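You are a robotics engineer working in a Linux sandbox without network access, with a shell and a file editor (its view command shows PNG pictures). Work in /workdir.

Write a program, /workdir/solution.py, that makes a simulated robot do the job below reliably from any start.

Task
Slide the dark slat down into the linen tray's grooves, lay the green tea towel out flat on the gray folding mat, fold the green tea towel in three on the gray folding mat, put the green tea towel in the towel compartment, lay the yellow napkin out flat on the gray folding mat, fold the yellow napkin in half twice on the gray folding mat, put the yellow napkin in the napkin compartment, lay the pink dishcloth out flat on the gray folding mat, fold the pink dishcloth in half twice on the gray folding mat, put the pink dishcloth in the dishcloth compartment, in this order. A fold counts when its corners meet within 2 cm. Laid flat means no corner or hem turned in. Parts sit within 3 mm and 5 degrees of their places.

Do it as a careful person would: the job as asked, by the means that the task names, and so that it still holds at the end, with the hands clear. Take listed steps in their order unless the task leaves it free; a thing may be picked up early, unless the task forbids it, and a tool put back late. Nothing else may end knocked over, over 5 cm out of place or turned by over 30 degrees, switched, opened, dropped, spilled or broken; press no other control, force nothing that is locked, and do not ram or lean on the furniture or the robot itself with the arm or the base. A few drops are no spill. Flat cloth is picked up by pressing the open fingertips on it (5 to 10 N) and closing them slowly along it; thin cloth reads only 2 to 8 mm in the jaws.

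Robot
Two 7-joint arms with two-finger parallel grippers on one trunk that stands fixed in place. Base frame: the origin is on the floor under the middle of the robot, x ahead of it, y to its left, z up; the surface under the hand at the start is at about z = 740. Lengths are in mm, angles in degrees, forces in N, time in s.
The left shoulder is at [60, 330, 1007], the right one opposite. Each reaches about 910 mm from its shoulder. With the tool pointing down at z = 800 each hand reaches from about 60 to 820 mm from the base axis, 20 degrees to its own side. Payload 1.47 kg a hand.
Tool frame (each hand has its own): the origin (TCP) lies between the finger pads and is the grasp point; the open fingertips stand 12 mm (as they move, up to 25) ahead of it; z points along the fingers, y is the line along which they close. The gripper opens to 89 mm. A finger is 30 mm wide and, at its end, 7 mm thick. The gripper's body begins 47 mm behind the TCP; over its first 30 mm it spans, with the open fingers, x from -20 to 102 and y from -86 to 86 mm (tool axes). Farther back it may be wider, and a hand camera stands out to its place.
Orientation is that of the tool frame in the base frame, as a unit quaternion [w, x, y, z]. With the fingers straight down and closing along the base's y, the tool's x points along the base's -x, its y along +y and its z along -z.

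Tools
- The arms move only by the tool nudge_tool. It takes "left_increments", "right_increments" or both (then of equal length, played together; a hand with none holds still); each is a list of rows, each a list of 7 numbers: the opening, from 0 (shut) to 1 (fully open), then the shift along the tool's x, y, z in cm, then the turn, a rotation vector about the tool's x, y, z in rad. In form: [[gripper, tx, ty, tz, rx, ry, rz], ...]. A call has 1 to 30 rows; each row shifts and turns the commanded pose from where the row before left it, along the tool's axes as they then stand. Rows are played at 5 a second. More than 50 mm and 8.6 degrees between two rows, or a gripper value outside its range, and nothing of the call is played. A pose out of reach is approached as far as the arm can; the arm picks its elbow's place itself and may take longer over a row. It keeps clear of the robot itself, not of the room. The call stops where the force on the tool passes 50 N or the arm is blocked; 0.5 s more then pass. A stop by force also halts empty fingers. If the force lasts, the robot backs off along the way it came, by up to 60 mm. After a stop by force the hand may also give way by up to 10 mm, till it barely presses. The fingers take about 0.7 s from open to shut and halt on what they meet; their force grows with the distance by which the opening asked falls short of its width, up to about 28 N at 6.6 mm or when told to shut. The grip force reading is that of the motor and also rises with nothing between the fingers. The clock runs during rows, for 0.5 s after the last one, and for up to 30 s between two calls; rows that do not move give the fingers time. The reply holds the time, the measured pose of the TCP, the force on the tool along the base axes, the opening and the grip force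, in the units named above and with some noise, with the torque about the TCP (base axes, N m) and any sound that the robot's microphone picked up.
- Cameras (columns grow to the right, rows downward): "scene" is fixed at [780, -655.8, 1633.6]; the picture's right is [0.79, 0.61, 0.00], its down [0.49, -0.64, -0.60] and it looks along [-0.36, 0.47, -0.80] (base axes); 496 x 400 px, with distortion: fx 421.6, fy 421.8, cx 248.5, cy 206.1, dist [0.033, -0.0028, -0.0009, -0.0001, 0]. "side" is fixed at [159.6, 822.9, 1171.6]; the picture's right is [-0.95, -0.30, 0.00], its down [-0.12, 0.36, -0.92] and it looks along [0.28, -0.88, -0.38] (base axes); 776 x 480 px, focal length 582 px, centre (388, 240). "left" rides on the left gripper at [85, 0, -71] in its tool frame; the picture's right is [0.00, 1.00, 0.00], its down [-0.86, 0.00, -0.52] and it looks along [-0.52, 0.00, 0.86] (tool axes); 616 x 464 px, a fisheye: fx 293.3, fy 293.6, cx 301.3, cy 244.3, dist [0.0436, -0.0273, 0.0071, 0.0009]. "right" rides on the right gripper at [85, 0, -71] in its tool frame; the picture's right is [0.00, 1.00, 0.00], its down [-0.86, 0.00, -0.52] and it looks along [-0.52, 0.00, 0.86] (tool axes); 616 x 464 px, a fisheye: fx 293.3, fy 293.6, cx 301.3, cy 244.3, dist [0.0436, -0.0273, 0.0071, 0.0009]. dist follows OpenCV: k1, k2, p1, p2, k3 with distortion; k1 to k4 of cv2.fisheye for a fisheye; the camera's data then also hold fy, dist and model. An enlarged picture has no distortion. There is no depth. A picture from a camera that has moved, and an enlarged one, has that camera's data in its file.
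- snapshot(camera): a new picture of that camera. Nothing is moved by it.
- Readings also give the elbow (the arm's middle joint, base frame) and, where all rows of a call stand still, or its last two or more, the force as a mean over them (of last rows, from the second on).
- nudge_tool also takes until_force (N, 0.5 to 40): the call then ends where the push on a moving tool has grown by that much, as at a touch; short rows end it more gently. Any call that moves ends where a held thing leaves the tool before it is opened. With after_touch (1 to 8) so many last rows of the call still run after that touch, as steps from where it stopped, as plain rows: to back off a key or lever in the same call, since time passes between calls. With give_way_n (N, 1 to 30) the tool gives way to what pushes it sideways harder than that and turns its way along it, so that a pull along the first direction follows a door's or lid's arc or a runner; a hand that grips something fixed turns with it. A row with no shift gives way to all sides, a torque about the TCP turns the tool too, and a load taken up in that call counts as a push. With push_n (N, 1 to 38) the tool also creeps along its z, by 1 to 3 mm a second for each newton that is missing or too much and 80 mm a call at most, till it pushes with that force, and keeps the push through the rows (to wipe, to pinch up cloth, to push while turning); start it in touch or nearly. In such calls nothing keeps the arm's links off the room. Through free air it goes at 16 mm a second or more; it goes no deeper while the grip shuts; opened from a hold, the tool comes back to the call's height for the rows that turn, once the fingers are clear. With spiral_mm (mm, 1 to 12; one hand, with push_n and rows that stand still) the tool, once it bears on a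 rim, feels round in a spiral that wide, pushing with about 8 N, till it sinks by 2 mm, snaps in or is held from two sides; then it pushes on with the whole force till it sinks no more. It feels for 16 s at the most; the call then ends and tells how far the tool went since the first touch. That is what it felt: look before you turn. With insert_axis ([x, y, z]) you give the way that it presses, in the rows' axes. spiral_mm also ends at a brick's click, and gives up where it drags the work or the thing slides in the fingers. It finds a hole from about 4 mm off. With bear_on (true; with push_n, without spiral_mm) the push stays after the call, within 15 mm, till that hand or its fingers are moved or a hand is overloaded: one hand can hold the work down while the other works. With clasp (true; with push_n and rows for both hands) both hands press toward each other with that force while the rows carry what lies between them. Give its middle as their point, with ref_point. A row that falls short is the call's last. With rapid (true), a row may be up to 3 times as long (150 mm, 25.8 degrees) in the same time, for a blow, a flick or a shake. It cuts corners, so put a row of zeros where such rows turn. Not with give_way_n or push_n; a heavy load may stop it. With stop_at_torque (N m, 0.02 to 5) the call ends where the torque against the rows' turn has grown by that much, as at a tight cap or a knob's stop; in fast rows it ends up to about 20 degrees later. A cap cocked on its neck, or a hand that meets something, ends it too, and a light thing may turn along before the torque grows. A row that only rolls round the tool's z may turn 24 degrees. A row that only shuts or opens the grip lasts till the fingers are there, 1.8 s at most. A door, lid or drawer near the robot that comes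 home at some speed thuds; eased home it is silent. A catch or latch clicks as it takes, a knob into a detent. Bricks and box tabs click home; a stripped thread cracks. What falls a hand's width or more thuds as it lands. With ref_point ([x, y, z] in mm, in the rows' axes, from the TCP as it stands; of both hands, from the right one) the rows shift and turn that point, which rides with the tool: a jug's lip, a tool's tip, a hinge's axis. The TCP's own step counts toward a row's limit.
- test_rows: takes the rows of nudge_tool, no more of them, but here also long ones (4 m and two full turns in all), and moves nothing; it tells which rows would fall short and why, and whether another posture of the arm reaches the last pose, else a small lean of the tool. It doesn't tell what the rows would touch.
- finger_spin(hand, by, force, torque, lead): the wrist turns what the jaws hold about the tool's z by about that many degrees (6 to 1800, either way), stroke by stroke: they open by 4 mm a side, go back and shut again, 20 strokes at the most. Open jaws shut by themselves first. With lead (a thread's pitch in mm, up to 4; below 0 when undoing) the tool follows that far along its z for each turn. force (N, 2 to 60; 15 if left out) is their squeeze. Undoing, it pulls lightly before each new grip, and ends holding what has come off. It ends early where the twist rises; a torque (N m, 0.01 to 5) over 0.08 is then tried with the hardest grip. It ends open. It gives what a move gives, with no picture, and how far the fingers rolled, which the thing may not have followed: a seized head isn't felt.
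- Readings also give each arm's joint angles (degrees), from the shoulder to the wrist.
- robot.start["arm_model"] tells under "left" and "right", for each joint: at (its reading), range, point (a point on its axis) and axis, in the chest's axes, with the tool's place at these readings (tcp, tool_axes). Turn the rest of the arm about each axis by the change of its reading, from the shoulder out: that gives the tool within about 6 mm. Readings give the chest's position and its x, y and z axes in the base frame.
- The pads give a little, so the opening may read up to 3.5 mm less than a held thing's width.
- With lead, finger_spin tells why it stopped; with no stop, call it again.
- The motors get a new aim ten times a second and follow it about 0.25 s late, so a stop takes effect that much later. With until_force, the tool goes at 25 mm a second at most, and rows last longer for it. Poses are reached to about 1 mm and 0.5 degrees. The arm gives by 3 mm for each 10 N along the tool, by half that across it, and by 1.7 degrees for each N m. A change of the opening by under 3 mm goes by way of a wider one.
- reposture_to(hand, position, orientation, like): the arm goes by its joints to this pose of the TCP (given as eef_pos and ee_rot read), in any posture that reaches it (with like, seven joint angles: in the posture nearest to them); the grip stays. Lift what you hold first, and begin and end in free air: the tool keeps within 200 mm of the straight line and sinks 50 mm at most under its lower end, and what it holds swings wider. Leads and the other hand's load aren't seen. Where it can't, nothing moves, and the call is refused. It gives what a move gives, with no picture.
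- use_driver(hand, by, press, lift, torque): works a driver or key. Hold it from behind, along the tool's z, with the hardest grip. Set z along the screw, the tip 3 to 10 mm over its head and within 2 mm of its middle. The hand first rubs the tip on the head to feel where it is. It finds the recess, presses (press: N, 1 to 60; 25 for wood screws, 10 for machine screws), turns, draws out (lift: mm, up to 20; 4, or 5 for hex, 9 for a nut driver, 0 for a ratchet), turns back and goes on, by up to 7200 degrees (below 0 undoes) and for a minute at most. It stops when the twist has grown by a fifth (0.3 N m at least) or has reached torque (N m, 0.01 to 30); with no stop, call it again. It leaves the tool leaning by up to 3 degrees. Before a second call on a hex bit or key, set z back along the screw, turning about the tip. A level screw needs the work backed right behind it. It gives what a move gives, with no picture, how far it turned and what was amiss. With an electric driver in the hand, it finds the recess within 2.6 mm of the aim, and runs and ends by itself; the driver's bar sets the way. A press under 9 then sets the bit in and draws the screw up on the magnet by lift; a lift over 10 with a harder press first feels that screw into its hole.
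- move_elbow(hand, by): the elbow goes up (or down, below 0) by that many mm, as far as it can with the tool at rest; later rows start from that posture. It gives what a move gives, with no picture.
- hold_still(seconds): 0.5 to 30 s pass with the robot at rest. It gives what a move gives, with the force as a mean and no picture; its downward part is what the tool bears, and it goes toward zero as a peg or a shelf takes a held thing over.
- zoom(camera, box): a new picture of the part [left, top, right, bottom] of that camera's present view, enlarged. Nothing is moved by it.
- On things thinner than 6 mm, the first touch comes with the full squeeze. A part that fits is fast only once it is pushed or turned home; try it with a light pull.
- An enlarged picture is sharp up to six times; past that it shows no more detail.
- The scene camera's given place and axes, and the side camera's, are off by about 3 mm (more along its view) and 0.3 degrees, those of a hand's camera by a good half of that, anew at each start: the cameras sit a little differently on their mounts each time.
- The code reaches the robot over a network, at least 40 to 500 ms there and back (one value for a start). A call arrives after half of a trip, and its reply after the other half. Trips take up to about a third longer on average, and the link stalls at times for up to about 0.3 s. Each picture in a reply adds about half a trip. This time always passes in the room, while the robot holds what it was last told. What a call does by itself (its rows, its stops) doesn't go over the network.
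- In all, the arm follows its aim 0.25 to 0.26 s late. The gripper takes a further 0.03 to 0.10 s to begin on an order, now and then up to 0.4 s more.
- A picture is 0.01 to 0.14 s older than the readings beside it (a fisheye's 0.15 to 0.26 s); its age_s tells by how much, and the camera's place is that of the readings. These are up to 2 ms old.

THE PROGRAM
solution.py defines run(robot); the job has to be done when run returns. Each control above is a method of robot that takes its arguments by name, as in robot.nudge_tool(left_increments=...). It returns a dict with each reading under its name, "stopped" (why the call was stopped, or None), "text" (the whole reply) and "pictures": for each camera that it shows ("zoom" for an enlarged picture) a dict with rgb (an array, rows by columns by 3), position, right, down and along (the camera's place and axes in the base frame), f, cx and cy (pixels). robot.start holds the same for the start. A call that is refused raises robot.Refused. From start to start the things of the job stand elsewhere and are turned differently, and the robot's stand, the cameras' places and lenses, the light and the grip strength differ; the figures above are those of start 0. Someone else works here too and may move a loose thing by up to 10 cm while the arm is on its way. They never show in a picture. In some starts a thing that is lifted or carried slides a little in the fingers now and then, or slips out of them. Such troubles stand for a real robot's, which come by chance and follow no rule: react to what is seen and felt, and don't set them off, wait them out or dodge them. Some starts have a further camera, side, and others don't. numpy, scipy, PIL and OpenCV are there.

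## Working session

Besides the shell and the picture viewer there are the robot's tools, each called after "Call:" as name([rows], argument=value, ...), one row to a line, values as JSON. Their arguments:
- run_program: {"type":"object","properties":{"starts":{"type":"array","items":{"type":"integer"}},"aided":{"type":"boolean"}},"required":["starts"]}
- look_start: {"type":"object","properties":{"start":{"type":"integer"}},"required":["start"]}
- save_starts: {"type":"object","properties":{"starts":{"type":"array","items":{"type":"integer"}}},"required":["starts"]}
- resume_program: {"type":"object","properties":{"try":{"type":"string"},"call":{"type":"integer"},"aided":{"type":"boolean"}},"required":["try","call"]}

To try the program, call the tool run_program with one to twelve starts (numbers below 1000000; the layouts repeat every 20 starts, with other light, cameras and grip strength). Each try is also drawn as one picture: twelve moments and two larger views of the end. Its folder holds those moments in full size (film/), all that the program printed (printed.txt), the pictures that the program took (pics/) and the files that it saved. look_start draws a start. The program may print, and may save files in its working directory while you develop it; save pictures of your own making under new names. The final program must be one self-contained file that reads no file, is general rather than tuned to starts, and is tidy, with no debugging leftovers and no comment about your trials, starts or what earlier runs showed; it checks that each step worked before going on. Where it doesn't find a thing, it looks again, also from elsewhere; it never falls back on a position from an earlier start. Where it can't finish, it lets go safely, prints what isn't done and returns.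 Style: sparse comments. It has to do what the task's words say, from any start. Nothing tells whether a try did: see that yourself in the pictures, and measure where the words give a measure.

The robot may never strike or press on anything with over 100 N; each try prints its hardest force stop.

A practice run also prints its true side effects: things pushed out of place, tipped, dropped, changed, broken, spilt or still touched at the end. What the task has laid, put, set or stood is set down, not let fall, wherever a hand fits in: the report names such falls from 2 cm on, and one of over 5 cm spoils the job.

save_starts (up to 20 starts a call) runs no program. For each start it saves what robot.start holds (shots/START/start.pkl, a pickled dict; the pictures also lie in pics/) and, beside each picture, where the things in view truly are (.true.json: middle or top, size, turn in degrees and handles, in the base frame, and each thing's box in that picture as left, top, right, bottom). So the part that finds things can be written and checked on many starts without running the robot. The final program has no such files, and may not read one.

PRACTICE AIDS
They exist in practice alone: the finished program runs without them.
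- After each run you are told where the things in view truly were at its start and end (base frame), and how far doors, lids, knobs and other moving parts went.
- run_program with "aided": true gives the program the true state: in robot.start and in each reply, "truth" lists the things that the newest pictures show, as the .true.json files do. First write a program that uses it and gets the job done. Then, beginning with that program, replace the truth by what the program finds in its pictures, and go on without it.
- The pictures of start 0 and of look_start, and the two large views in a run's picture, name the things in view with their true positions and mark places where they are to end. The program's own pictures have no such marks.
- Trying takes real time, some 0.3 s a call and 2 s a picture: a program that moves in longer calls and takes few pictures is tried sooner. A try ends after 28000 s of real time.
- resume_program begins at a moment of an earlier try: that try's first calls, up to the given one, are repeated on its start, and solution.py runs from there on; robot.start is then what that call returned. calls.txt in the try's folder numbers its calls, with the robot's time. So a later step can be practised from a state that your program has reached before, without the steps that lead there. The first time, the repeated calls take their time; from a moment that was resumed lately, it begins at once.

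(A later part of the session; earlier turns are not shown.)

```bash
cd /workdir; cat dev/p7_cloth.py
```

```text
class Stage(NamedTuple):
    """A step, and the size that it leaves, across and along the mat, with how far each may be under and over."""
    step: object
    deep: tuple
    wide: tuple
    loose: int  # the corner of the outline at which the top layer has a corner of its own
    smooth: bool = False  # whether the top must show no hem or kink far inside the outline


class Cloth:
    """One cloth's way from its heap over the mat into its compartment."""
    FLAP, SWEEP = 12.0, 10.0  # cloth left outside a pinch on a hem, and the inward sweep that turns it out
    PLEAT, HEM = 36.0, 15.0  # cloth gathered along a hem, and how far from the hem

    def __init__(self, bench, name):
        self.bench, self.rig, self.mat, self.name = bench, bench.rig, bench.mat, name
        self.fingers = Fingers(bench)
        self.length, self.width = CLOTHS[name]
        self.oblong = self.length > self.width
        self.stages = self.stages_for(self.width, self.length)
        self.place = None  # where to look for it
        self.let_go = None  # where the two hands last let go of it
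        self.areas = []  # what it covered before each lay with two hands since it was last trailed
        self.lays = self.mends = 0  # lays since it was last flat, and those of them that left it nearly flat
        self.tried = []  # corners that were wiped since the last lay
        self.misses = [0] * 4  # how often each stage was turned down

    def stages_for(self, deep, wide):
        """Layers that miss each other make the outline larger than a true fold's; a pleat only makes it smaller."""
        deep, wide = max(deep, self.width - 2), max(wide, self.length - 2)
        if self.oblong:
            return [Stage(self.fold_in_three, (deep, -12, 19), (wide / 3, -14, 20), 3),
                    Stage(self.stow, (wide / 3, -17, 20), (deep, -22, 19), 2)]
        half = (deep + wide) / 4
        return [Stage(self.halve, (half, -13, 9), (2 * half, -9, 14), 3),
                Stage(self.quarter, (half, -14, 11), (half, -10, 12), 3, True),
                Stage(self.stow, (half, -15, 12), (half, -15, 12), 1, True)]

    def put_away(self):
        """Works till the cloth lies folded in its compartment; every step is checked and redone if need be."""
        expected, setbacks = [0], 0
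        for _ in range(90):
            try:
                shape = self.look()
                done = next((n for n in expected if self.has_reached(shape, n)), None)
                log("STATE", self.name, done, round(self.rig.last["time_s"]))  # DEV
                if done == len(self.stages):
                    self.save("STOWED")  # DEV
                    return True
                if expected[0]: self.close_up(shape)  # DEV
                if self.rig.last["time_s"] > DEV_LIMIT: break  # DEV
                goal, expected = expected[0], [0] if done is None else sorted({done + 1, done, 0}, reverse=True)
                self.misses[goal] += done != goal
                if done is None:
                    self.flatten(shape, goal)
                else:
                    if done == 0:
                        sides = self.sides(shape)
                        self.stages = self.stages_for(sides[:2].mean(), sides[2:].mean())
                    self.lays, self.mends, self.areas, self.tried, self.let_go = 0, 0, [], [], None
                    self.stages[done].step(shape)
                setbacks = 0
            except Setback as e:
                log("SETBACK", e); print(round(self.rig.last["time_s"]), self.name, str(e)[:70])  # DEV
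                self.put_down()
                setbacks += 1
                if setbacks == 6:
                    break
        return False

    def keep_stowed(self):
        """Looks whether the cloth is still in its compartment, and puts it away again if it is not."""
        box = self.bench.compartment(self.name)
        self.place = box.xy
        return box.covers(self.look().line, 8).all() or self.put_away()

    def look(self):
        bench, rig = self.bench, self.rig
        for attempt in range(4):
            if self.place is None:
                bench.overview(attempt)
                masks = [(plan.cloth_mask(self.name), plan) for plan in bench.plans]
                mask, plan = max(masks, key=lambda m: m[0].sum())
                if not mask.any():
                    continue
                self.place = plan.place(ndimage.center_of_mass(mask))
            hand = "left" if self.place[1] > 60 else "right"
            rig.travel({hand: bench.above(hand, self.place), OTHER[hand]: bench.parked(OTHER[hand])}, rest=1)
            view = bench.view(hand)
            for h in HANDS:
                rig.tidy_arm(h)
            plan = Plan(view, self.place + [30, 0], (460, 680), MAT_Z + 2)
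            mask = plan.cloth_mask(self.name)
            self.shot = plan, hand, view[0]  # DEV
            if not mask.any():
                self.place = None
                continue
            shape = Shape(plan, mask)
            log("LOOK", self.name, "area", shape.area, shape.whole, shape.quad.lengths.round(), "misfit %.1f" % shape.quad.misfit, shape.quad.gaps[:, 0].round(), shape.quad.centre.round(), "yaw %.0f" % wrap(bearing(shape.quad.sides[0]), 90))  # DEV
            if shape.whole and dist(shape.centre, self.place) < 190 or attempt > 1:
                bench.recheck_tray(view)
                return shape
            self.place = shape.centre
        raise Setback("the cloth is not in sight")

    def sides(self, shape):
        """The lengths of the outline's two sides across the mat and of its two sides along it."""
        c = shape.quad.facing(self.mat.yaw)
        return np.linalg.norm(c[[0, 1, 0, 2]] - c[[3, 2, 1, 3]], axis=1)

    def lacks(self, shape):
        """How much each side, counter-clockwise from the far one, is too short for the flat cloth."""
        excess = self.sides(shape) - np.repeat([self.width, self.length], 2)
        return (np.clip(max(excess[:2].mean(), excess[2:].mean()), -3, 3) - excess)[[2, 1, 3, 0]]

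    def is_flat(self, shape):
        quad, lacks, slack = shape.quad, self.lacks(shape), max(self.mends - 8, 0) ** 2 / 3
        return -12 < lacks.min() and lacks.max() < 9 + slack and max(quad.misfit, quad.ears.max()) < 10 + slack \
            and shape.area > (0.92 - slack / 300) * self.length * self.width and self.mat.covers(quad.corners, 10).all()

    def has_reached(self, shape, stage):
        """Whether the cloth lies as it should after so many steps; none is flat."""
        if not stage:
            return self.is_flat(shape)
        quad, goal, slack = shape.quad, self.stages[stage - 1], min(self.misses[stage], 4)
        size, under, over = np.repeat([goal.deep, goal.wide], 2, axis=0).T
        excess = self.sides(shape) - size
        log("EXCESS", stage, excess.round(1), "seams", shape.seams(19), shape.seams(22), "slack", slack)  # DEV
        if stage == len(self.stages):
            placed = self.bench.compartment(self.name).covers(shape.line, 4).all()
        else:
            placed = self.mat.covers(quad.corners, 16).all()
        return placed and quad.misfit < 15 + slack and (under - slack < excess).all() and (excess < over + slack).all() \
            and not (goal.smooth and shape.seams(19 + slack) > 70)

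    def put_down(self):
        """Lays on the mat whatever still hangs from a hand, and frees the hands."""
        rig = self.rig
        self.let_go = None
        holding = [h for h in HANDS if rig.aim[h].w < 1 and rig.width(h) > 0.6 and rig.aim[h].z > RIM_Z + 15]
        try:
            if holding:
                return self.trail_from(max(holding, key=lambda h: rig.aim[h].x))
        except Setback:
            for h in holding:
                rig.move({h: rig.aim[h].but(xy=self.mat.xy, z=MAT_Z + 60)} if rig.width(h) > 0.6 else {h: rig.aim[h]})
        self.bench.withdraw()

    # Laying flat

    def flatten(self, shape, missed):
        """One step toward flat; `missed` is the stage that the last step should have reached."""
        self.place, share = self.mat.xy, shape.area / (self.length * self.width)
        if self.oblong and missed == 1 and shape.quad.misfit < 25 and share < 0.5:
            return self.unfold(shape)
        for corner, inward, reach in self.tucks(shape) if share > 0.88 else ():
            if all(dist(corner, before) > 60 for before in self.tried):
                self.tried.append(corner)
                return self.turn_out(corner, inward, reach)
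        self.lays, self.mends = self.lays + 1, self.mends + (share > 0.85)
        stuck = len(self.areas) > 1 and share < min(1.05 * max(self.areas[-2:]), 0.8) \
            and self.areas[-1] < 1.05 * self.areas[-2]
        pair, over = None, share > 0.85 and self.mends % 4 == 0  # what stays tucked under is brought to the top
        if not stuck and self.mat.covers(shape.centre, 20):
            pair = self.best_pair(shape, [*self.pair_options(shape, share), *self.side_options(shape, share)], over)
        self.let_go, self.tried, self.areas = None, [], self.areas + [share] if pair else []
        if pair:
            return self.lay_by_pair(*pair, over)
        self.drag(shape, shape.quad.facing(self.mat.yaw)[self.stages[missed - 1].loose] if missed else None)

    def tucks(self, shape):
        """Corners that may be turned in, or end a hem that is: the place, the way inward and how far it may reach."""
        c, lacks = shape.quad.facing(self.mat.yaw), self.lacks(shape)
        if lacks.max() > 9 and self.mends % 4 not in (1, 3) or lacks.max() > 9 and self.mends < 3:
            return
        for ear, corner in sorted(zip(shape.quad.ears, shape.quad.corners.tolist()), reverse=True):
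            if 10 <= ear < 38:
                turn = 45 + 90 * math.floor((bearing(shape.centre - corner) - self.mat.yaw) / 90)
                yield np.array(corner), heading(self.mat.yaw + turn), min(2 * ear + 22, 84)
        for k in np.flatnonzero(lacks > 9):
            along = unit(c[(k + 1) % 4] - c[k])
            for corner, inward in ((c[k], along), (c[(k + 1) % 4], -along)):
                yield corner + perp(along) * 16, inward, min(lacks[k] + 35, 84)

    def turn_out(self, corner, inward, reach):
        """Wipes a corner outward, in case something lies turned in on top."""
        hold = easiest([Hold({hand: corner + inward * reach}, bearing(-inward)) for hand in HANDS], [])
        self.save("wipe %.0f" % reach, hold.spots.values())  # DEV
        (hand, grip), = hold.grips(0).items()
        self.fingers.wipe(hand, grip, -inward, reach)

    def unfold(self, shape):
        """Draws the top layer of a cloth that is folded in three back out."""
        way = self.mat.yaw - 90
        y = self.mat.local(shape.quad.facing(way)[2:].mean(0))[1]
        end = self.mat.at(4, max(y - self.length + 45, -180))[:2]
        hold = self.take_crease(shape, way, 0.72, self.PLEAT, [(end, way)])
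        self.lay(hold, [hold.poses(hold.centre, MAT_Z + 60, hold.way),
                        hold.poses(end - heading(way) * 90, MAT_Z + 70, way)], end, way)
        self.fingers.smooth_open({h: heading(way) for h in HANDS}, self.PLEAT + 10)

    def finger_room(self, shape, pose):
        """How far the open fingers stay from everything but this cloth."""
        ridge = heading(pose.yaw)
        prints = np.array([pose.xy + ridge * a + perp(ridge) * b * (pose.w / 2 + 8)
                           for a in (-15, 0, 15) for b in (-1, 0, 1)])
        if self.bench.tray.covers(pose.xy):
            return 10.0 if any(box.covers(prints, -7).all() for box in self.bench.compartments()) else -50.0
        return min(shape.plan.sample(shape.room, prints).min(), 5 - self.bench.overlap(pose))

    def drag(self, shape, loose):
        """Picks the cloth up by its best corner, a loose one if that is known, and trails it onto the mat."""
        spots = [(0.25 + t.squareness, t.at + t.inward * (18 + self.FLAP), -t.inward) for t in shape.tips]
        for i in range(0, len(shape.line), 40):
            out = -perp(unit(shape.line[(i + 12) % len(shape.line)] - shape.line[i - 12]))
            spots.append((0.0, shape.line[i] - out * 28, out))
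        options = []
        for (worth, spot, out), hand in itertools.product(spots, HANDS):
            hold = Hold({hand: spot}, bearing(out))
            strain = hold.suit([])
            if strain < math.inf and self.mat.local(spot)[0] > -155:
                crowded = max(8 - self.finger_room(shape, hold.grips(36)[hand]), 0)
                worth += loose is not None and dist(spot, loose) < 55
                options.append((worth - strain / 100 - crowded / 8 + SIDE[hand] * (spot[1] - self.mat.xy[1]) / 2000, hold))
        if not options:
            raise Setback("the cloth is out of reach")
        hold = max(options, key=lambda option: option[0])[1]
        self.save("drag", hold.spots.values())  # DEV
        self.fingers.pinch(hold.grips(36))
        self.rig.go(hold.poses(hold.centre, MAT_Z + 0.6 * math.hypot(self.length, self.width), hold.way))
        self.trail(hold)

    def trail_from(self, hand):
        """Lets go with the other hand and trails the cloth with this one."""
        rig, other = self.rig, OTHER[hand]
        rig.go({other: rig.aim[other].but(w=40, up=3)}, rest=2)
        rig.travel({other: self.bench.parked(other, 190).but(up=70)})
        hold = Hold({hand: rig.aim[hand].xy}, self.mat.yaw - 90 * SIDE[hand])
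        hold.base[hand] = rig.aim[hand].yaw - hold.line
        self.trail(hold)

    def trail(self, hold):
        hand = hold.hands[0]
        way, hang = self.mat.yaw - 90 * SIDE[hand], math.hypot(self.length, self.width) - 30
        end = self.mat.xy + heading(way) * min(hang / 2 - 15, 205)
        start = end - heading(way) * (hang + (10 if self.oblong else 50))
        hold.steer(start, end, way)
        self.place = self.mat.xy
        self.rig.travel({OTHER[hand]: self.bench.parked(OTHER[hand], 150)})
        self.lay(hold, self.entry(hold, start, way, hang), end, way)
        self.fingers.smooth_open({hand: heading(way)}, 44)

    def spot_at(self, tip, toward):
        """Where and along which bearing to pinch a tip whose hem should run that way."""
        k = int(np.argmax(np.dot(tip.edges, toward)))
        edge = tip.edges[k]
        if tip.squareness > 0.3 and edge @ toward > 0.85:
            return tip.at + edge * (self.PLEAT / 2 + self.FLAP) + perp(edge) * (1 - 2 * k) * self.HEM, bearing(edge)
        return tip.at + unit(tip.inward + 0.5 * toward) * (24 + self.FLAP), bearing(toward)

    def held_before(self, spots):
        return self.let_go is not None and all(np.linalg.norm(self.let_go - s, axis=1).min() < 55 for s in spots)

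    def pair_options(self, shape, share):
        """Pairs of pinches: worth, spots, bearings to close along and, if they seem to span a hem, its outer side."""
        diagonal = math.hypot(self.length, self.width)
        for a, b in itertools.permutations(shape.tips, 2):
            chord, span = unit(b.at - a.at), dist(a.at, b.at)
            spots, along = zip(self.spot_at(a, chord), self.spot_at(b, -chord))
            again = self.held_before(spots)
            k, short = int(np.argmax(np.dot(a.edges, chord))), 1 - span / self.length
            skew = wrap(bearing(a.edges[k]) - bearing(chord))
            fit = math.exp(-(short / (0.2 if short > 0 else 0.09)) ** 2 - (skew / 24) ** 2)
            mate = b.squareness * (np.dot(b.edges, -chord).max() > 0.85)
            out, worth = perp(chord) * (2 * k - 1), a.squareness * fit * (1.4 + 0.8 * mate) * (0.25 if again else 1)
            if self.oblong and worth > 0.2 and share < 0.8:
                worth *= np.clip(0.35 + 3.5 * shape.weave(a.at, b.at, -out), 0.3, 1.3)
            yield worth, spots, along, bearing(out)
            if span > 0.68 * diagonal and not again:
                # Off the diagonal, so that a square's other two corners do not come to lie on each other.
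                k = int(np.argmax(a.runs))
                aside = 0 if self.oblong or a.squareness < 0.3 else min(a.runs[k] - 10, 75)
                if aside > 35:
                    spots = a.at + a.edges[k] * aside + perp(a.edges[k]) * (1 - 2 * k) * 20, spots[1]
                yield 0.2 + 0.35 * span / diagonal + 0.1 * a.squareness + aside / 1000, spots, along, None

    def side_options(self, shape, share):
        """Pairs of pinches at the ends of the long sides of a cloth that is nearly flat."""
        for corner, side, gaps in zip(shape.quad.corners, shape.quad.sides, shape.quad.gaps):
            along, inward = unit(side), perp(unit(side))
            hem = (shape.line[np.abs((shape.line - corner) @ inward - self.HEM) < 8] - corner) @ along
            if share > 0.78 and len(hem) and abs(np.ptp(hem) - self.length + 15) < 35 and np.median(gaps) < 6:
                inset = self.PLEAT / 2 + self.FLAP
                spots = [corner + inward * self.HEM + along * end for end in (hem.min() + inset, hem.max() - inset)]
                worth = (1.1 - min(gaps.max(), 40) / 150) * (0.4 if self.held_before(spots) else 1)
                yield worth, spots, [bearing(along)] * 2, bearing(-inward)

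    def best_pair(self, shape, options, over):
        best, choice = 0.25, None
        for worth, spots, along, out in sorted(options, key=lambda option: -option[0])[:8]:
            if worth < best or self.mat.local(spots)[:, 0].min() < -150 or dist(*spots) < 145:
                continue
            for hold in Hold.pairs(spots, (out or 0.0) + 180 * over, along):
                hold = hold if out is not None else Hold(hold.spots, hold.line - 90, dict(zip(HANDS, [hold.line] * 2)))
                way = self.mat.yaw + 90 + hold.flip
                value = worth - hold.suit([(centre, way) for centre in self.course(hold, way, out is not None)]) / 200
                if value > best and min(self.finger_room(shape, p) for p in hold.grips(self.PLEAT).values()) > -12:
                    best, choice = value, (hold, way, out is not None)
        if choice: self.save("%.1f %d %s" % (best, choice[1], "over" if over else "hem" if choice[2] else "diag"), choice[0].spots.values())  # DEV
        return choice

    def course(self, hold, way, hem):
        """Where the held line starts and ends when the cloth is laid across the mat."""
        half, front = MAT_SIZE[0] / 2, self.width / 2 - self.HEM if hem else 85
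        x, y = 4 if self.oblong else -3, np.clip(MAT_SIZE[1] / 2 - hold.gap / 2 - 55, 0, 60)
        if abs(wrap(way - self.mat.yaw)) < 90:
            return self.mat.at(-half - 40, y)[:2], self.mat.at(x + front, y)[:2]
        return self.mat.at(half + 39, y)[:2], self.mat.at(x - front, y)[:2]

    def stretch(self, hold, centre, z, way, limit):
        """Moves the hands apart till the cloth between them is taut; one that will not open is pulled harder."""
        pull = 7 if self.lays > 8 and not self.mends else 2.5
        taut = self.rig.move(hold.poses(centre, z, way, gap=max(limit, hold.gap + 20)), step=6, until_force=pull)
        hold.gap = dist(self.rig.aim["left"].xy, self.rig.aim["right"].xy) - 3
        log("STRETCH", round(hold.gap), pull, bool(taut), self.rig.width("left"), self.rig.width("right"))  # DEV
        self.fingers.check(HANDS)

    def lay_by_pair(self, hold, way, hem, over):
        """Lifts the cloth by two points, stretches it and draws it across the mat; a turned hem is not pressed."""
        rig, grips = self.rig, hold.grips(self.PLEAT)
        roomy = hold.gap > 168 + 22 * abs(heading(hold.line)[0])
        self.fingers.pinch(grips, pushes={h: hold.inward(h, p) for h, p in grips.items()} if roomy else None)
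        hold.gap = dist(rig.aim["left"].xy, rig.aim["right"].xy) - 4
        z, centre = MAT_Z + self.width, self.mat.at(-6, np.clip(self.mat.local(hold.centre)[1], 0, 60))[:2]
        rig.go(track(hold.poses(hold.centre, MAT_Z + 70, hold.way), hold.poses(centre, z, way)))
        self.fingers.check(HANDS)
        self.stretch(hold, centre, z, way, math.hypot(self.length, self.width) - 60)
        if hold.gap > self.length - 2 * self.FLAP - 36:
            hem, way, hold.flip = False, self.mat.yaw, -90
        start, end = self.course(hold, way, hem)
        ahead, hang = heading(way), self.width - 25
        at = lambda centre, height, **how: hold.poses(centre, MAT_Z + height, way, **how)
        if ahead @ self.mat.axes[:2, 0] > 0:
            entry = at(start, hang + 25, lean=-25 * ahead), at(start, hang - 35, lean=-25 * ahead)
        else:
            entry = at(start, hang + 60), at(start + ahead * 15, hang - 10)
        self.lay(hold, entry, end, way, 0 if over else self.SWEEP, 16 if over else 7)
        self.let_go = np.array([rig.aim[h].xy for h in HANDS])
        if over:
            return rig.go({h: [p.but(w=36), p.but(w=36, up=5), p.but(w=36, up=80)] for h, p in rig.aim.items()}, least=2)
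        stroke = 1 + 2 * self.SWEEP / (self.PLEAT + 6)
        self.fingers.smooth_open({h: -stroke * hold.inward(h, rig.aim[h]) for h in HANDS}, self.PLEAT + 6)

    def entry(self, hold, start, way, hang):
        """Two stages that bring the low end of hanging cloth down on the mat, trailing."""
        return (hold.poses(start, MAT_Z + hang + 22, way),
                hold.poses(start + heading(way) * min(70, hang / 2), MAT_Z + hang - min(30, hang / 6), way))

    def lay(self, hold, entry, end, way, sweep=0.0, height=7.0):
        """Draws hanging cloth down onto the mat, its low end first; a last sweep inward turns the corners out."""
        self.rig.go(entry[0], rest=1)
        self.fingers.check(hold.hands)
        low = lambda up, gap: {h: p.but(up=sag(p)) for h, p in hold.poses(end, MAT_Z + up, way, gap, level=True).items()}
        last = [low(9 + sweep, None), low(5, hold.gap - 2 * sweep)] if sweep else [low(height, None)]
        self.rig.go(track(entry[1], hold.poses(end - heading(way) * 35, MAT_Z + 30 + sweep, way), *last),
                    step=[35, 40, 20, 7])

    # Folding and stowing

    def take_crease(self, shape, way, share, ridge, goals):
        """Pinches both ends of the line that lies that share of the cloth from its back; the front stays put."""
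        c = shape.quad.facing(way)
        a, b = c[3] + (c[0] - c[3]) * share, c[2] + (c[1] - c[2]) * share
        along = unit(b - a)
        self.save("crease", [a, b])  # DEV
        hold = easiest(Hold.pairs([a + along * 20, b - along * 20], bearing(-perp(along))), goals)
        self.fingers.pinch(hold.grips(ridge, -1.5), pushes={h: heading(hold.way) for h in HANDS}, force=10)
        hold.centre, hold.gap = hold.centre + heading(hold.way) * ridge / 2, hold.gap + 3
        return hold

    def drop_crease(self, way, layers):
        self.let_go = np.array([self.rig.aim[h].xy for h in HANDS])
        self.place = self.let_go.mean(0) - heading(way) * 45
        self.fingers.tip_over(HANDS, way, layers)

    def fold_in_three(self, shape):
        """Carries the line a third from the back to the front edge; the cloth falls into three layers."""
        way, ridge = self.mat.yaw + 90, 44.0
        c = shape.quad.facing(way)
        front, rise = (c[0] + c[1]) / 2, self.sides(shape)[2:].mean() / 3 - ridge / 2
        hold = self.take_crease(shape, way, 1 / 3, ridge, [(front, way)])
        at = lambda on, up: hold.poses(hold.centre + heading(hold.way) * on, MAT_Z + up, hold.way)
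        self.rig.go(track(at(18, 55), at(rise - 22, rise), at(rise + 8, rise + 2)), rest=1)
        self.fingers.check(HANDS)
        self.rig.go(track(at(1.5 * rise, 0.8 * rise), at(1.83 * rise, 0.4 * rise), at(2 * rise + 2, 11)), step=25, rest=1)
        self.drop_crease(hold.way, 3)

    def halve(self, shape):
        """Lifts the cloth by its middle line, so that the halves hang together, and lays it down again."""
        way, ridge = self.mat.yaw, 56.0
        hang, y = (self.length - ridge) / 2, np.clip(self.mat.local(shape.centre)[1], 20, 70)
        hold = self.take_crease(shape, way, 0.5, ridge, [(self.mat.at(x, y)[:2], way) for x in (-185, 35)])
        at = lambda x, up, lean: hold.poses(self.mat.at(x, y)[:2], MAT_Z + up, way, lean=-lean * heading(way))
        lifted = hold.poses(hold.centre - heading(hold.way) * ridge / 2, MAT_Z + hang + 40, hold.way)
        self.rig.go(track(lifted, at(-170, hang + 40, 22), at(-185, hang + 30, 25)), step=[45, 40, 10], rest=2)
        self.fingers.check(HANDS)
        self.rig.go(track(at(-100, hang - 15, 25), at(0, 28, 25), at(35, 9, 30)), step=[30, 35, 15], rest=1)
        self.drop_crease(way, 2)

    def take_edge(self, shape, hand, side, layers, bite, goal):
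        """Shoves an edge into a ridge, which catches every layer; gives the hold and the length that is left."""
        edge, out, length = shape.edge(side, 16)
        room = min(self.mat.room(edge + perp(out) * aside, out) for aside in (15, -15))
        opening = bite + float(np.clip(room - 9, -8, 5))
        hold = easiest([Hold({hand: edge - out * (bite - opening / 2)}, bearing(out))], [goal])
        self.save("edge %.0f" % bite, hold.spots.values())  # DEV
        self.fingers.pinch(hold.grips(opening, (2.0 + layers) * 48 / bite), layers, {hand: -out})
        hold.centre = edge - out * bite
        return hold, length - bite

    def quarter(self, shape):
        """Folds the strip's left end over to its right end, with the hems rather than the creases in line."""
        c, bite = shape.quad.facing(self.mat.yaw - 90), 48.0
        hems = [min(width, self.width / 2 + 2) - width / 2 for width in (dist(c[0], c[1]), dist(c[2], c[3]))]
        far, back = (c[0] + c[1]) / 2 + unit(c[1] - c[0]) * 0.7 * (hems[0] - hems[1]), bearing(perp(c[1] - c[0]))
        hold, _ = self.take_edge(shape, "right", self.mat.yaw + 90, 2, bite, (far, back))
        start, end = hold.centre, far + heading(back) * (bite - 8)
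        arc = [hold.poses(start + (end - start) * (1 - math.cos(t * math.pi)) / 2,
                          MAT_Z + 9 + 4 * t + 0.45 * dist(start, end) * math.sin(t * math.pi),
                          hold.way + t * wrap(back - hold.way), level=True) for t in np.linspace(0, 1, 9)]
        self.rig.go(track(*arc), step=25, rest=1)
        self.fingers.check(hold.hands)
        self.place = end
        self.fingers.tip_over(hold.hands, back + 180, 4, 44)
        self.iron(self.look())

    def iron(self, shape):
        """Wipes the hem that the fingers have kinked down onto the right edge."""
        c = shape.quad.facing(self.mat.yaw - 90)
        way = -perp(unit(c[1] - c[0]))
        self.close_up(shape); self.save("iron")  # DEV
        for share in (0.83, 0.17):
            spot = c[0] + (c[1] - c[0]) * share - way * 64
            if self.mat.covers(spot):
                hold = easiest([Hold({"right": spot}, bearing(way))], [])
                self.fingers.wipe("right", hold.grips(0, -1.5)["right"], way, 68, 4)

    def stow(self, shape):
        """Takes the folded cloth by its near hems and draws it over the rim into its compartment."""
        box = self.bench.compartment(self.name)
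        hand = "left" if box.xy[1] > 60 else "right"
        if self.oblong:
            way, wall, layers, bite, lean = box.yaw + 90, box.size[1] / 2, 3, 64.0, 35
        else:
            way, wall, layers, bite, lean = box.yaw, box.size[0] / 2, 4, 52.0, 22
        side = self.mat.yaw + 180
        side = VAR.get("side", side); bite = VAR.get("bite", bite)  # DEV
        if "way" in VAR: way = VAR["way"]; box = Box.level(self.mat.at(0, 30)[:2], TRAY_FLOOR, box.yaw, box.size)  # DEV
        hold, hang = self.take_edge(shape, hand, side, layers, bite, (box.xy, way))
        ahead, top = heading(way), RIM_Z + hang + 25
        at = lambda along, z, lean=0.0: hold.poses(box.xy + ahead * along, z, way, lean=lean * ahead)
        peeled = hold.centre - heading(hold.way) * (0.75 * hang - bite / 2)
        start, end = -wall - WALL - 8, (hang - bite) / 2 + 6
        self.rig.go(track(hold.poses(peeled, MAT_Z + 0.8 * hang + 20, hold.way), hold.poses(peeled, top, hold.way),
                          at(start, top)), rest=1)
        self.fingers.check(hold.hands)
        self.place = box.xy
        self.rig.go(track(at(start, top - 48), at(start + 0.65 * hang, RIM_Z + 0.6 * hang - 10),
                          at(end - 30, RIM_Z + 14, lean / 2), at(end, TRAY_FLOOR + 12, lean)), step=25, rest=1)
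        self.fingers.roll_out([hand], way, 26, VAR.get("stroke", bite / 2 - 10))

    def save(self, text, spots=()):  # DEV
        plan = self.shot[0]; im = np.clip(plan.rgb, 0, 255).astype(np.uint8)[:, :, ::-1].copy()  # DEV
        for q in spots: cv2.circle(im, tuple(int(v) for v in plan.cell(q)[::-1]), 7, (0, 0, 255), 2)  # DEV
        cv2.putText(im, "%d %s" % (len(SAVED), text), (5, 50), 0, 1.4, (255, 0, 0), 3)  # DEV
        cv2.imwrite("top%02d.jpg" % len(SAVED), im); log("SAVE", len(SAVED), text); SAVED.append(text)  # DEV
        if text == "STOWED": self.close_up(None)  # DEV

    def close_up(self, shape):  # DEV
        if shape is not None and shape.area > 0.65 * self.length * self.width: return  # DEV
        at = self.place if shape is None else shape.centre; u, v = project(self.shot[2], [*at, 745]); r = 125 if self.oblong or shape is not None and shape.area > 0.35 * self.length * self.width else 70  # DEV
        z = self.rig.robot.zoom(camera=self.shot[1], box=[int(max(u - r, 0)), int(max(v - r, 0)), int(min(u + r, 615)), int(min(v + r, 463))])["pictures"]["zoom"]  # DEV
        cv2.imwrite("near%02d_%s.jpg" % (len(SAVED), "end" if shape is None else "fold"), z["rgb"][:, :, ::-1])  # DEV
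```

```bash
cd /workdir; cat dev/p1_rig.py dev/p3_hold.py
```

```text
import itertools
import math
from typing import NamedTuple

import cv2
import numpy as np
from scipy import ndimage, optimize
from scipy.spatial.transform import Rotation

HANDS = ("left", "right")
SIDE = {"left": 1, "right": -1}
OTHER = {"left": "right", "right": "left"}
SHOULDER = {"left": np.array([60.0, 330.0, 1007.0]), "right": np.array([60.0, -330.0, 1007.0])}
FULL_OPEN = 89.0
TIP = 24.3  # shut fingertips ahead of the TCP
TABLE_Z = 740.0
MAT_Z = 743.0
TRAY_FLOOR = 746.0
RIM_Z = 782.0
MAT_SIZE = (290.0, 500.0, 3.0)
TRAY_SIZE = (192.0, 714.0, 42.0)
SLAT_SIZE = (174.0, 8.0, 50.0)
WALL = 8.0
CLOTHS = {"green": (416.0, 270.0), "yellow": (260.0, 260.0), "pink": (256.0, 256.0)}


def unit(v):
    v = np.asarray(v, float)
    return v / (np.linalg.norm(v) + 1e-12)


def heading(degrees):
    return np.array([math.cos(math.radians(degrees)), math.sin(math.radians(degrees))])


def bearing(v):
    return math.degrees(math.atan2(v[1], v[0]))


def perp(v):
    return np.array([-v[1], v[0]])


def dist(a, b):
    return float(np.linalg.norm(np.subtract(a, b)))


def wrap(degrees, period=360.0):
    return (degrees + period / 2) % period - period / 2


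def tip_lead(width):
    """How much farther the fingertips stand out at this opening than when shut."""
    return math.sqrt(55.0 ** 2 - (width / 2 - 9.0) ** 2) - 54.26


class Pose(NamedTuple):
    """Place of the shut fingertips, turn about the vertical, lean of the fingers, opening."""
    x: float
    y: float
    z: float
    yaw: float
    lx: float = 0.0
    ly: float = 0.0
    w: float = 0.0

    @property
    def xy(self):
        return np.array([self.x, self.y])

    @property
    def lean(self):
        return np.array([self.lx, self.ly])

    def but(self, xy=None, lean=None, up=0.0, **fields):
        if xy is not None:
            fields.update(x=xy[0], y=xy[1])
        if lean is not None:
            fields.update(lx=lean[0], ly=lean[1])
        fields["z"] = fields.get("z", self.z) + up
        return self._replace(**fields)

    def frame(self):
        c, s = heading(self.yaw)
        axes = cv2.Rodrigues(np.radians([self.ly, -self.lx, 0.0]))[0] @ [[-c, -s, 0], [-s, c, 0], [0, 0, -1]]
        return np.array(self[:3]) - TIP * axes[:, 2], axes


def pose_of(tcp, axes, width, near_yaw):
    z = axes[:, 2]
    lean = unit(z[:2]) * math.degrees(math.acos(np.clip(-z[2], -1, 1)))
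    upright = Rotation.from_rotvec([-lean[1], lean[0], 0.0], degrees=True).as_matrix() @ axes
    yaw = near_yaw + wrap(bearing(-upright[:, 0]) - near_yaw)
    return Pose(*(tcp + TIP * z), yaw, *lean, width)


def stretch_of(hand, pose):
    """Distance from the shoulder to the wrist at this pose."""
    tcp, axes = pose.frame()
    z = axes[:, 2]
    flange = tcp - 247.0 * z - SHOULDER[hand]
    along = flange @ z
    return math.hypot(along, np.linalg.norm(flange - along * z) - 76.0)


def reaching(hand, pose, axis=None):
    """The pose, leaning (only along axis, if given) so that the arm is neither overstretched nor doubled up."""
    away = unit(pose.xy - SHOULDER[hand][:2])
    if axis is not None:
        away = axis * np.sign(axis @ away)
    for _ in range(24):
        stretch = stretch_of(hand, pose)
        if stretch > 632:
            pose = pose.but(lean=pose.lean + 2 * away)
        elif stretch < 238 and pose.lean @ away > -23:
            pose = pose.but(lean=pose.lean - 2 * away)
        else:
            break
    return pose


def wrist_turn(hand, xy, yaw):
    """Roughly how far the last joint is from its middle, with the fingers pointing down."""
    return yaw - SIDE[hand] * 180.0 - bearing(np.subtract(xy, SHOULDER[hand][:2]))


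class Setback(Exception):
    """A step went wrong in a way that a new look and a new try may mend."""


class Rig:
    """Moves the hands through waypoints and keeps their commanded poses."""

    def __init__(self, robot):
        self.robot = robot
        self.last = robot.start
        self.aim = {h: Pose(0, 0, 0, 0, w=self.width(h)) for h in HANDS}
        self.aim = {h: self.measured(h) for h in HANDS}

    def width(self, hand):
        return self.last[hand + "_width"]

    def force(self, hand):
        return np.array(self.last.get(hand + "_mean force", self.last[hand + "_force"]), float)

    def measured(self, hand):
        tcp, (w, x, y, z) = np.array(self.last[hand + "_eef_pos"], float), self.last[hand + "_ee_rot"]
        rough_yaw = SIDE[hand] * self.last[hand + "_joint angles"][6] - wrist_turn(hand, tcp[:2], 0.0)
        return pose_of(tcp, Rotation.from_quat([x, y, z, w]).as_matrix(), self.aim[hand].w, rough_yaw)

    def plan(self, paths, step, turn, least):
        """Cuts the waypoints into poses, one a row, in step for both hands."""
        chain = {h: [self.aim[h]] for h in paths}
        for i in range(max(map(len, paths.values()))):
            ends = {h: (np.array(chain[h][-1], float), np.array(p[min(i, len(p) - 1)], float))
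                    for h, p in paths.items()}
            pace = step[i] if isinstance(step, (list, tuple)) else step
            count = least
            for a, b in ends.values():
                swing = abs(b[3] - a[3]) + dist(a[4:6], b[4:6])
                shift = dist(a[:3], b[:3]) + TIP * math.radians(dist(a[4:6], b[4:6]))
                count = max(count, math.ceil(shift / pace), math.ceil(swing / turn))
            for h, (a, b) in ends.items():
                chain[h] += [Pose(*(a + (b - a) * k / count)) for k in range(1, count + 1)]
        return chain

    @staticmethod
    def rows(chain):
        frames = [p.frame() for p in chain]
        return [[float(np.clip(p.w / FULL_OPEN, 0, 1)), *(r0.T @ (p1 - p0) / 10).tolist(),
                 *Rotation.from_matrix(r0.T @ r1).as_rotvec().tolist()]
                for p, (p0, r0), (p1, r1) in zip(chain[1:], frames, frames[1:])]

    def move(self, paths, step=45.0, turn=8.0, least=1, rest=0, **options):
        """Plays waypoints (a pose or a list for each hand); gives the reason if it ended early."""
        paths = {h: [reaching(h, q) for q in ([p] if isinstance(p, Pose) else p)] for h, p in paths.items()}
        chain = {h: c + c[-1:] * rest for h, c in self.plan(paths, step, turn, least).items()}
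        for first in range(0, len(next(iter(chain.values()))) - 1, 30):
            part = {h: c[first:first + 31] for h, c in chain.items()}
            self.last = self.robot.nudge_tool(**{h + "_increments": self.rows(c) for h, c in part.items()}, **options)
            why = self.last["stopped"]
            self.aim.update({h: c[-1] for h, c in part.items()})
            if not why and self.astray(part):
                self.trace(part, "astray")  # DEV
                self.last = self.robot.hold_still(seconds=0.6)
                if self.astray(part):
                    self.trace(part, "astray")  # DEV
                    self.aim.update({h: self.measured(h) for h in part if np.linalg.norm(self.force(h)) < 6})
                    return "a hand could not get to its place"
            self.trace(part, why)  # DEV
            if why:
                for h, c in part.items():
                    self.aim[h] = self.on_path(h, c) if "row's line" in why else self.measured(h)
                return why
        return None

    def on_path(self, hand, chain):
        steps = np.linspace(np.array(chain[:-1], float), np.array(chain[1:], float), 30).reshape(-1, 7)
        return Pose(*steps[np.argmin(np.linalg.norm(steps[:, :3] - self.measured(hand)[:3], axis=1))])

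    def astray(self, hands):
        return any(dist(self.measured(h)[:3], self.aim[h][:3]) > 14
                   or abs(self.measured(h).yaw - self.aim[h].yaw) > 6 for h in hands)

    def tidy_arm(self, hand):
        """Brings an elbow that has swung far round back to the top."""
        if abs(self.last[hand + "_joint angles"][2]) < 42:
            return
        p = self.aim[hand]
        tcp, axes = p.frame()
        x, y, z, w = Rotation.from_matrix(axes).as_quat()
        like = [-SIDE[hand] * bearing(p.xy - SHOULDER[hand][:2]), -20, 0, 130, 0, 70,
                SIDE[hand] * wrist_turn(hand, p.xy, p.yaw)]
        try:
            self.last = self.robot.reposture_to(hand=hand, position=tcp.tolist(), orientation=[w, x, y, z], like=like)
        except self.robot.Refused as e:
            log("REFUSED", e)  # DEV
            return
        self.trace({hand: [p]}, "reposture")  # DEV
        if self.astray([hand]):
            self.aim[hand] = self.measured(hand)

    def go(self, paths, **how):
        why = self.move(paths, **how)
        if why:
            raise Setback(why)

    def reach(self, hand, pose, step):
        """An exact move through free air: what the arm falls short is made up."""
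        for _ in range(3):
            self.go({hand: pose}, step=step, rest=1)
            self.aim[hand] = pose.but(**dict(zip("xyz", self.measured(hand))))
            if dist(self.aim[hand][:3], pose[:3]) < 0.9:
                break

    def travel(self, paths, rest=0):
        """A quick move of empty hands through free air."""
        self.go(paths, step=70.0, turn=20.0, rest=rest, rapid=True)
        for h in paths if rest else ():
            aim, seen = np.array(self.aim[h]), np.array(self.measured(h))
            if dist(aim[:3], seen[:3]) > 2.5 or dist(aim[3:6], seen[3:6]) > 0.7:
                self.aim[h] = Pose(*(aim + 0.8 * (seen - aim)))

    def snapshot(self, camera):
        return self.robot.snapshot(camera=camera)["pictures"][camera]

    def trace(self, part, why):  # DEV
        r = self.last  # DEV
        out = []  # DEV
        for h, c in part.items():  # DEV
            m = self.measured(h)  # DEV
            out.append("%s %s err %s F %s w %.1f q %s" % (h[0], np.round(c[-1]).astype(int).tolist(), np.round(np.subtract(m[:4], c[-1][:4]), 1).tolist(), self.force(h).round(1).tolist(), self.width(h), np.round(r[h + "_joint angles"]).astype(int).tolist()))  # DEV
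        log("  %.1f n%d" % (r["time_s"], len(c) - 1), " | ".join(out), (why or "") and "STOP " + why + " // " + " / ".join(l for l in r["text"].split("\n") if not l.startswith(("left_", "right_", "chest", "time"))))  # DEV


def log(*a):  # DEV
    LOG.write(" ".join(str(x) for x in a) + "\n"); LOG.flush()  # DEV
LOG = open("log.txt", "w")  # DEV


# Balls that enclose a hand: tool x, tool y, height above the fingertips, radius.
BULK = np.array([[0, 0, 85, 45], [0, 25, 105, 40], [0, -25, 105, 40], [0, 0, 150, 45],
                 [85, 0, 95, 22], [0, 0, 200, 52], [0, 0, 265, 55]], float)


def clearance(poses):
    left, right = (tcp + (BULK[:, :3] * [1, 1, -1] + [0, 0, TIP]) @ axes.T
                   for tcp, axes in (p.frame() for p in poses.values()))
    return (np.linalg.norm(left[:, None] - right, axis=2) - BULK[:, 3:] - BULK[:, 3]).min()


def sag(pose):
    """How much lower than their middle the leaning fingertips reach."""
    ridge = heading(pose.yaw)
    return np.abs(np.sin(np.radians([pose.lean @ ridge, pose.lean @ perp(ridge)]))) @ [15.0, pose.w / 2]


def track(*stages):
    return {h: [stage[h] for stage in stages] for h in stages[0]}


def crossed(places):
    """Whether the nearer hand is so far on the other's side that the arms would meet."""
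    return len(places) == 2 and any(
        SIDE[h] * p[1] < -190 and p[0] < places[OTHER[h]][0] + 40 and SIDE[h] * (p[1] - places[OTHER[h]][1]) < 130
        for h, p in places.items())


class Hold:
    """One or two pinches on a line of a cloth; `way` is the bearing from the cloth's body toward that line.

    The fingers close across the line, or else along the given bearings, which run roughly along it."""

    def __init__(self, spots, way, along=None):
        self.spots, self.hands, self.offset = spots, list(spots), 90 if along else 0
        self.centre = np.mean(list(spots.values()), axis=0)
        self.gap, self.line, self.base = 0.0, way + 90, {}
        if len(spots) == 2:
            self.gap = dist(*spots.values())
            self.line = 90 + wrap(bearing(spots["left"] - spots["right"]) - 90)
        self.flip = math.copysign(90, wrap(way - self.line))
        self.way = self.line + self.flip
        self.twist = {h: float(np.clip(wrap(along[h] - self.line, 180), -45, 45)) if along else 0.0 for h in spots}

    @classmethod
    def pairs(cls, spots, way, along=None):
        """Both ways to share two spots between the hands."""
        return [cls({h: spots[i] for h, i in zip(HANDS, order)}, way,
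                    along and {h: along[i] for h, i in zip(HANDS, order)}) for order in ((0, 1), (1, 0))]

    def line_for(self, way):
        near = 90 if self.gap else self.line
        return near + wrap(way - self.flip - near)

    def places(self, centre, line, gap=None):
        half = heading(line) * (self.gap if gap is None else gap) / 2
        return {h: centre + SIDE[h] * half for h in self.hands}

    def suit(self, goals, level=True):
        """Turns the hands so that the wrists can follow to the goals (centre, way); gives the strain of that."""
        stages = [(self.spots, self.line)]
        stages += [(self.places(centre, self.line_for(way)), self.line_for(way)) for centre, way in goals]
        if self.gap and any(abs(line - 90) > 110 or crossed(places) for places, line in stages):
            return math.inf
        turns = [[(max(abs(wrist_turn(h, places[h], line + base)) for places, line in stages), base)
                  for base in range(self.offset - 720, 721, 180)] for h in self.hands]
        best = math.inf, None
        for choice in itertools.product(*(sorted(t)[:2] for t in turns)):
            self.base = {h: base for h, (_, base) in zip(self.hands, choice)}
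            turn, poses = max(choice)[0], self.grips(44, level=level)
            if poses and turn < 160:
                strain = max(turn - 100, 0) ** 2 / 20 + turn / 20
                strain += sum(np.linalg.norm(p.lean) * (3 if 0 < self.gap < 120 else 0.5)
                              + 4 * max(230 - stretch_of(h, p), 0) for h, p in poses.items())
                best = min(best, (strain, self.base), key=lambda option: option[0])
        self.base = best[1]
        reach = max(dist(xy, SHOULDER[h][:2]) for places, _ in stages for h, xy in places.items())
        return best[0] + 0.3 * max(reach - 700, 0) + 0.1 * abs(stages[-1][1] - self.line)

    def steer(self, start, end, way):
        """For one hand: of the turn toward that way, keeps as much as the wrist can make from start to end."""
        hand = self.hands[0]
        first, last = (wrist_turn(hand, xy, self.line_for(way) + self.base[hand]) for xy in (start, end))
        turn, room = (first + last) / 2, 145 - abs(last - first) / 2
        self.base[hand] += float(np.clip(wrap(turn), -room, room)) - turn

    def inward(self, hand, pose):
        """The direction along the held line from this hand toward the other."""
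        return -SIDE[hand] * heading(pose.yaw - self.base[hand])

    def apart(self, poses, level, least=0):
        """Leans the hands away from each other till they are clear; None if that is not enough."""
        for tilt in range(least, 27, 2):
            out = {}
            for h, p in poses.items():
                out[h] = reaching(h, p.but(lean=p.lean + self.inward(h, p) * tilt), heading(p.yaw) if level else None)
            if not self.gap or clearance(out) > 14:
                return out
        return None

    def grips(self, opening, lean=0.0, level=True):
        for share in (1.0, 0.6, 0.3, 0.0):
            poses = {h: Pose(*xy, MAT_Z, self.line + share * self.twist[h] + self.base[h],
                             *(-lean * heading(self.way)), opening) for h, xy in self.spots.items()}
            if share and any(abs(wrist_turn(h, p.xy, p.yaw)) > 140 for h, p in poses.items()):
                continue
            poses = self.apart(poses, level)
            if poses:
                return poses
        return None

    def poses(self, centre, z, way, gap=None, lean=(0.0, 0.0), level=False):
        line = self.line_for(way)
        places = self.places(centre, line, gap)
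        forearm = round(np.clip((185 - self.gap) / 8, 0, 5) * abs(heading(line)[0])) if self.gap else 0
        poses = self.apart({h: Pose(*xy, z, line + self.base[h], *lean) for h, xy in places.items()}, level, forearm)
        if not poses:
            raise Setback("the hands would meet")
        return poses


def easiest(holds, goals, level=True):
    """The hold that strains the arms least on the way to the goals."""
    strains = [hold.suit(goals, level) for hold in holds]
    if min(strains) == math.inf:
        raise Setback("the hands cannot reach round the cloth")
    return holds[int(np.argmin(strains))]
```

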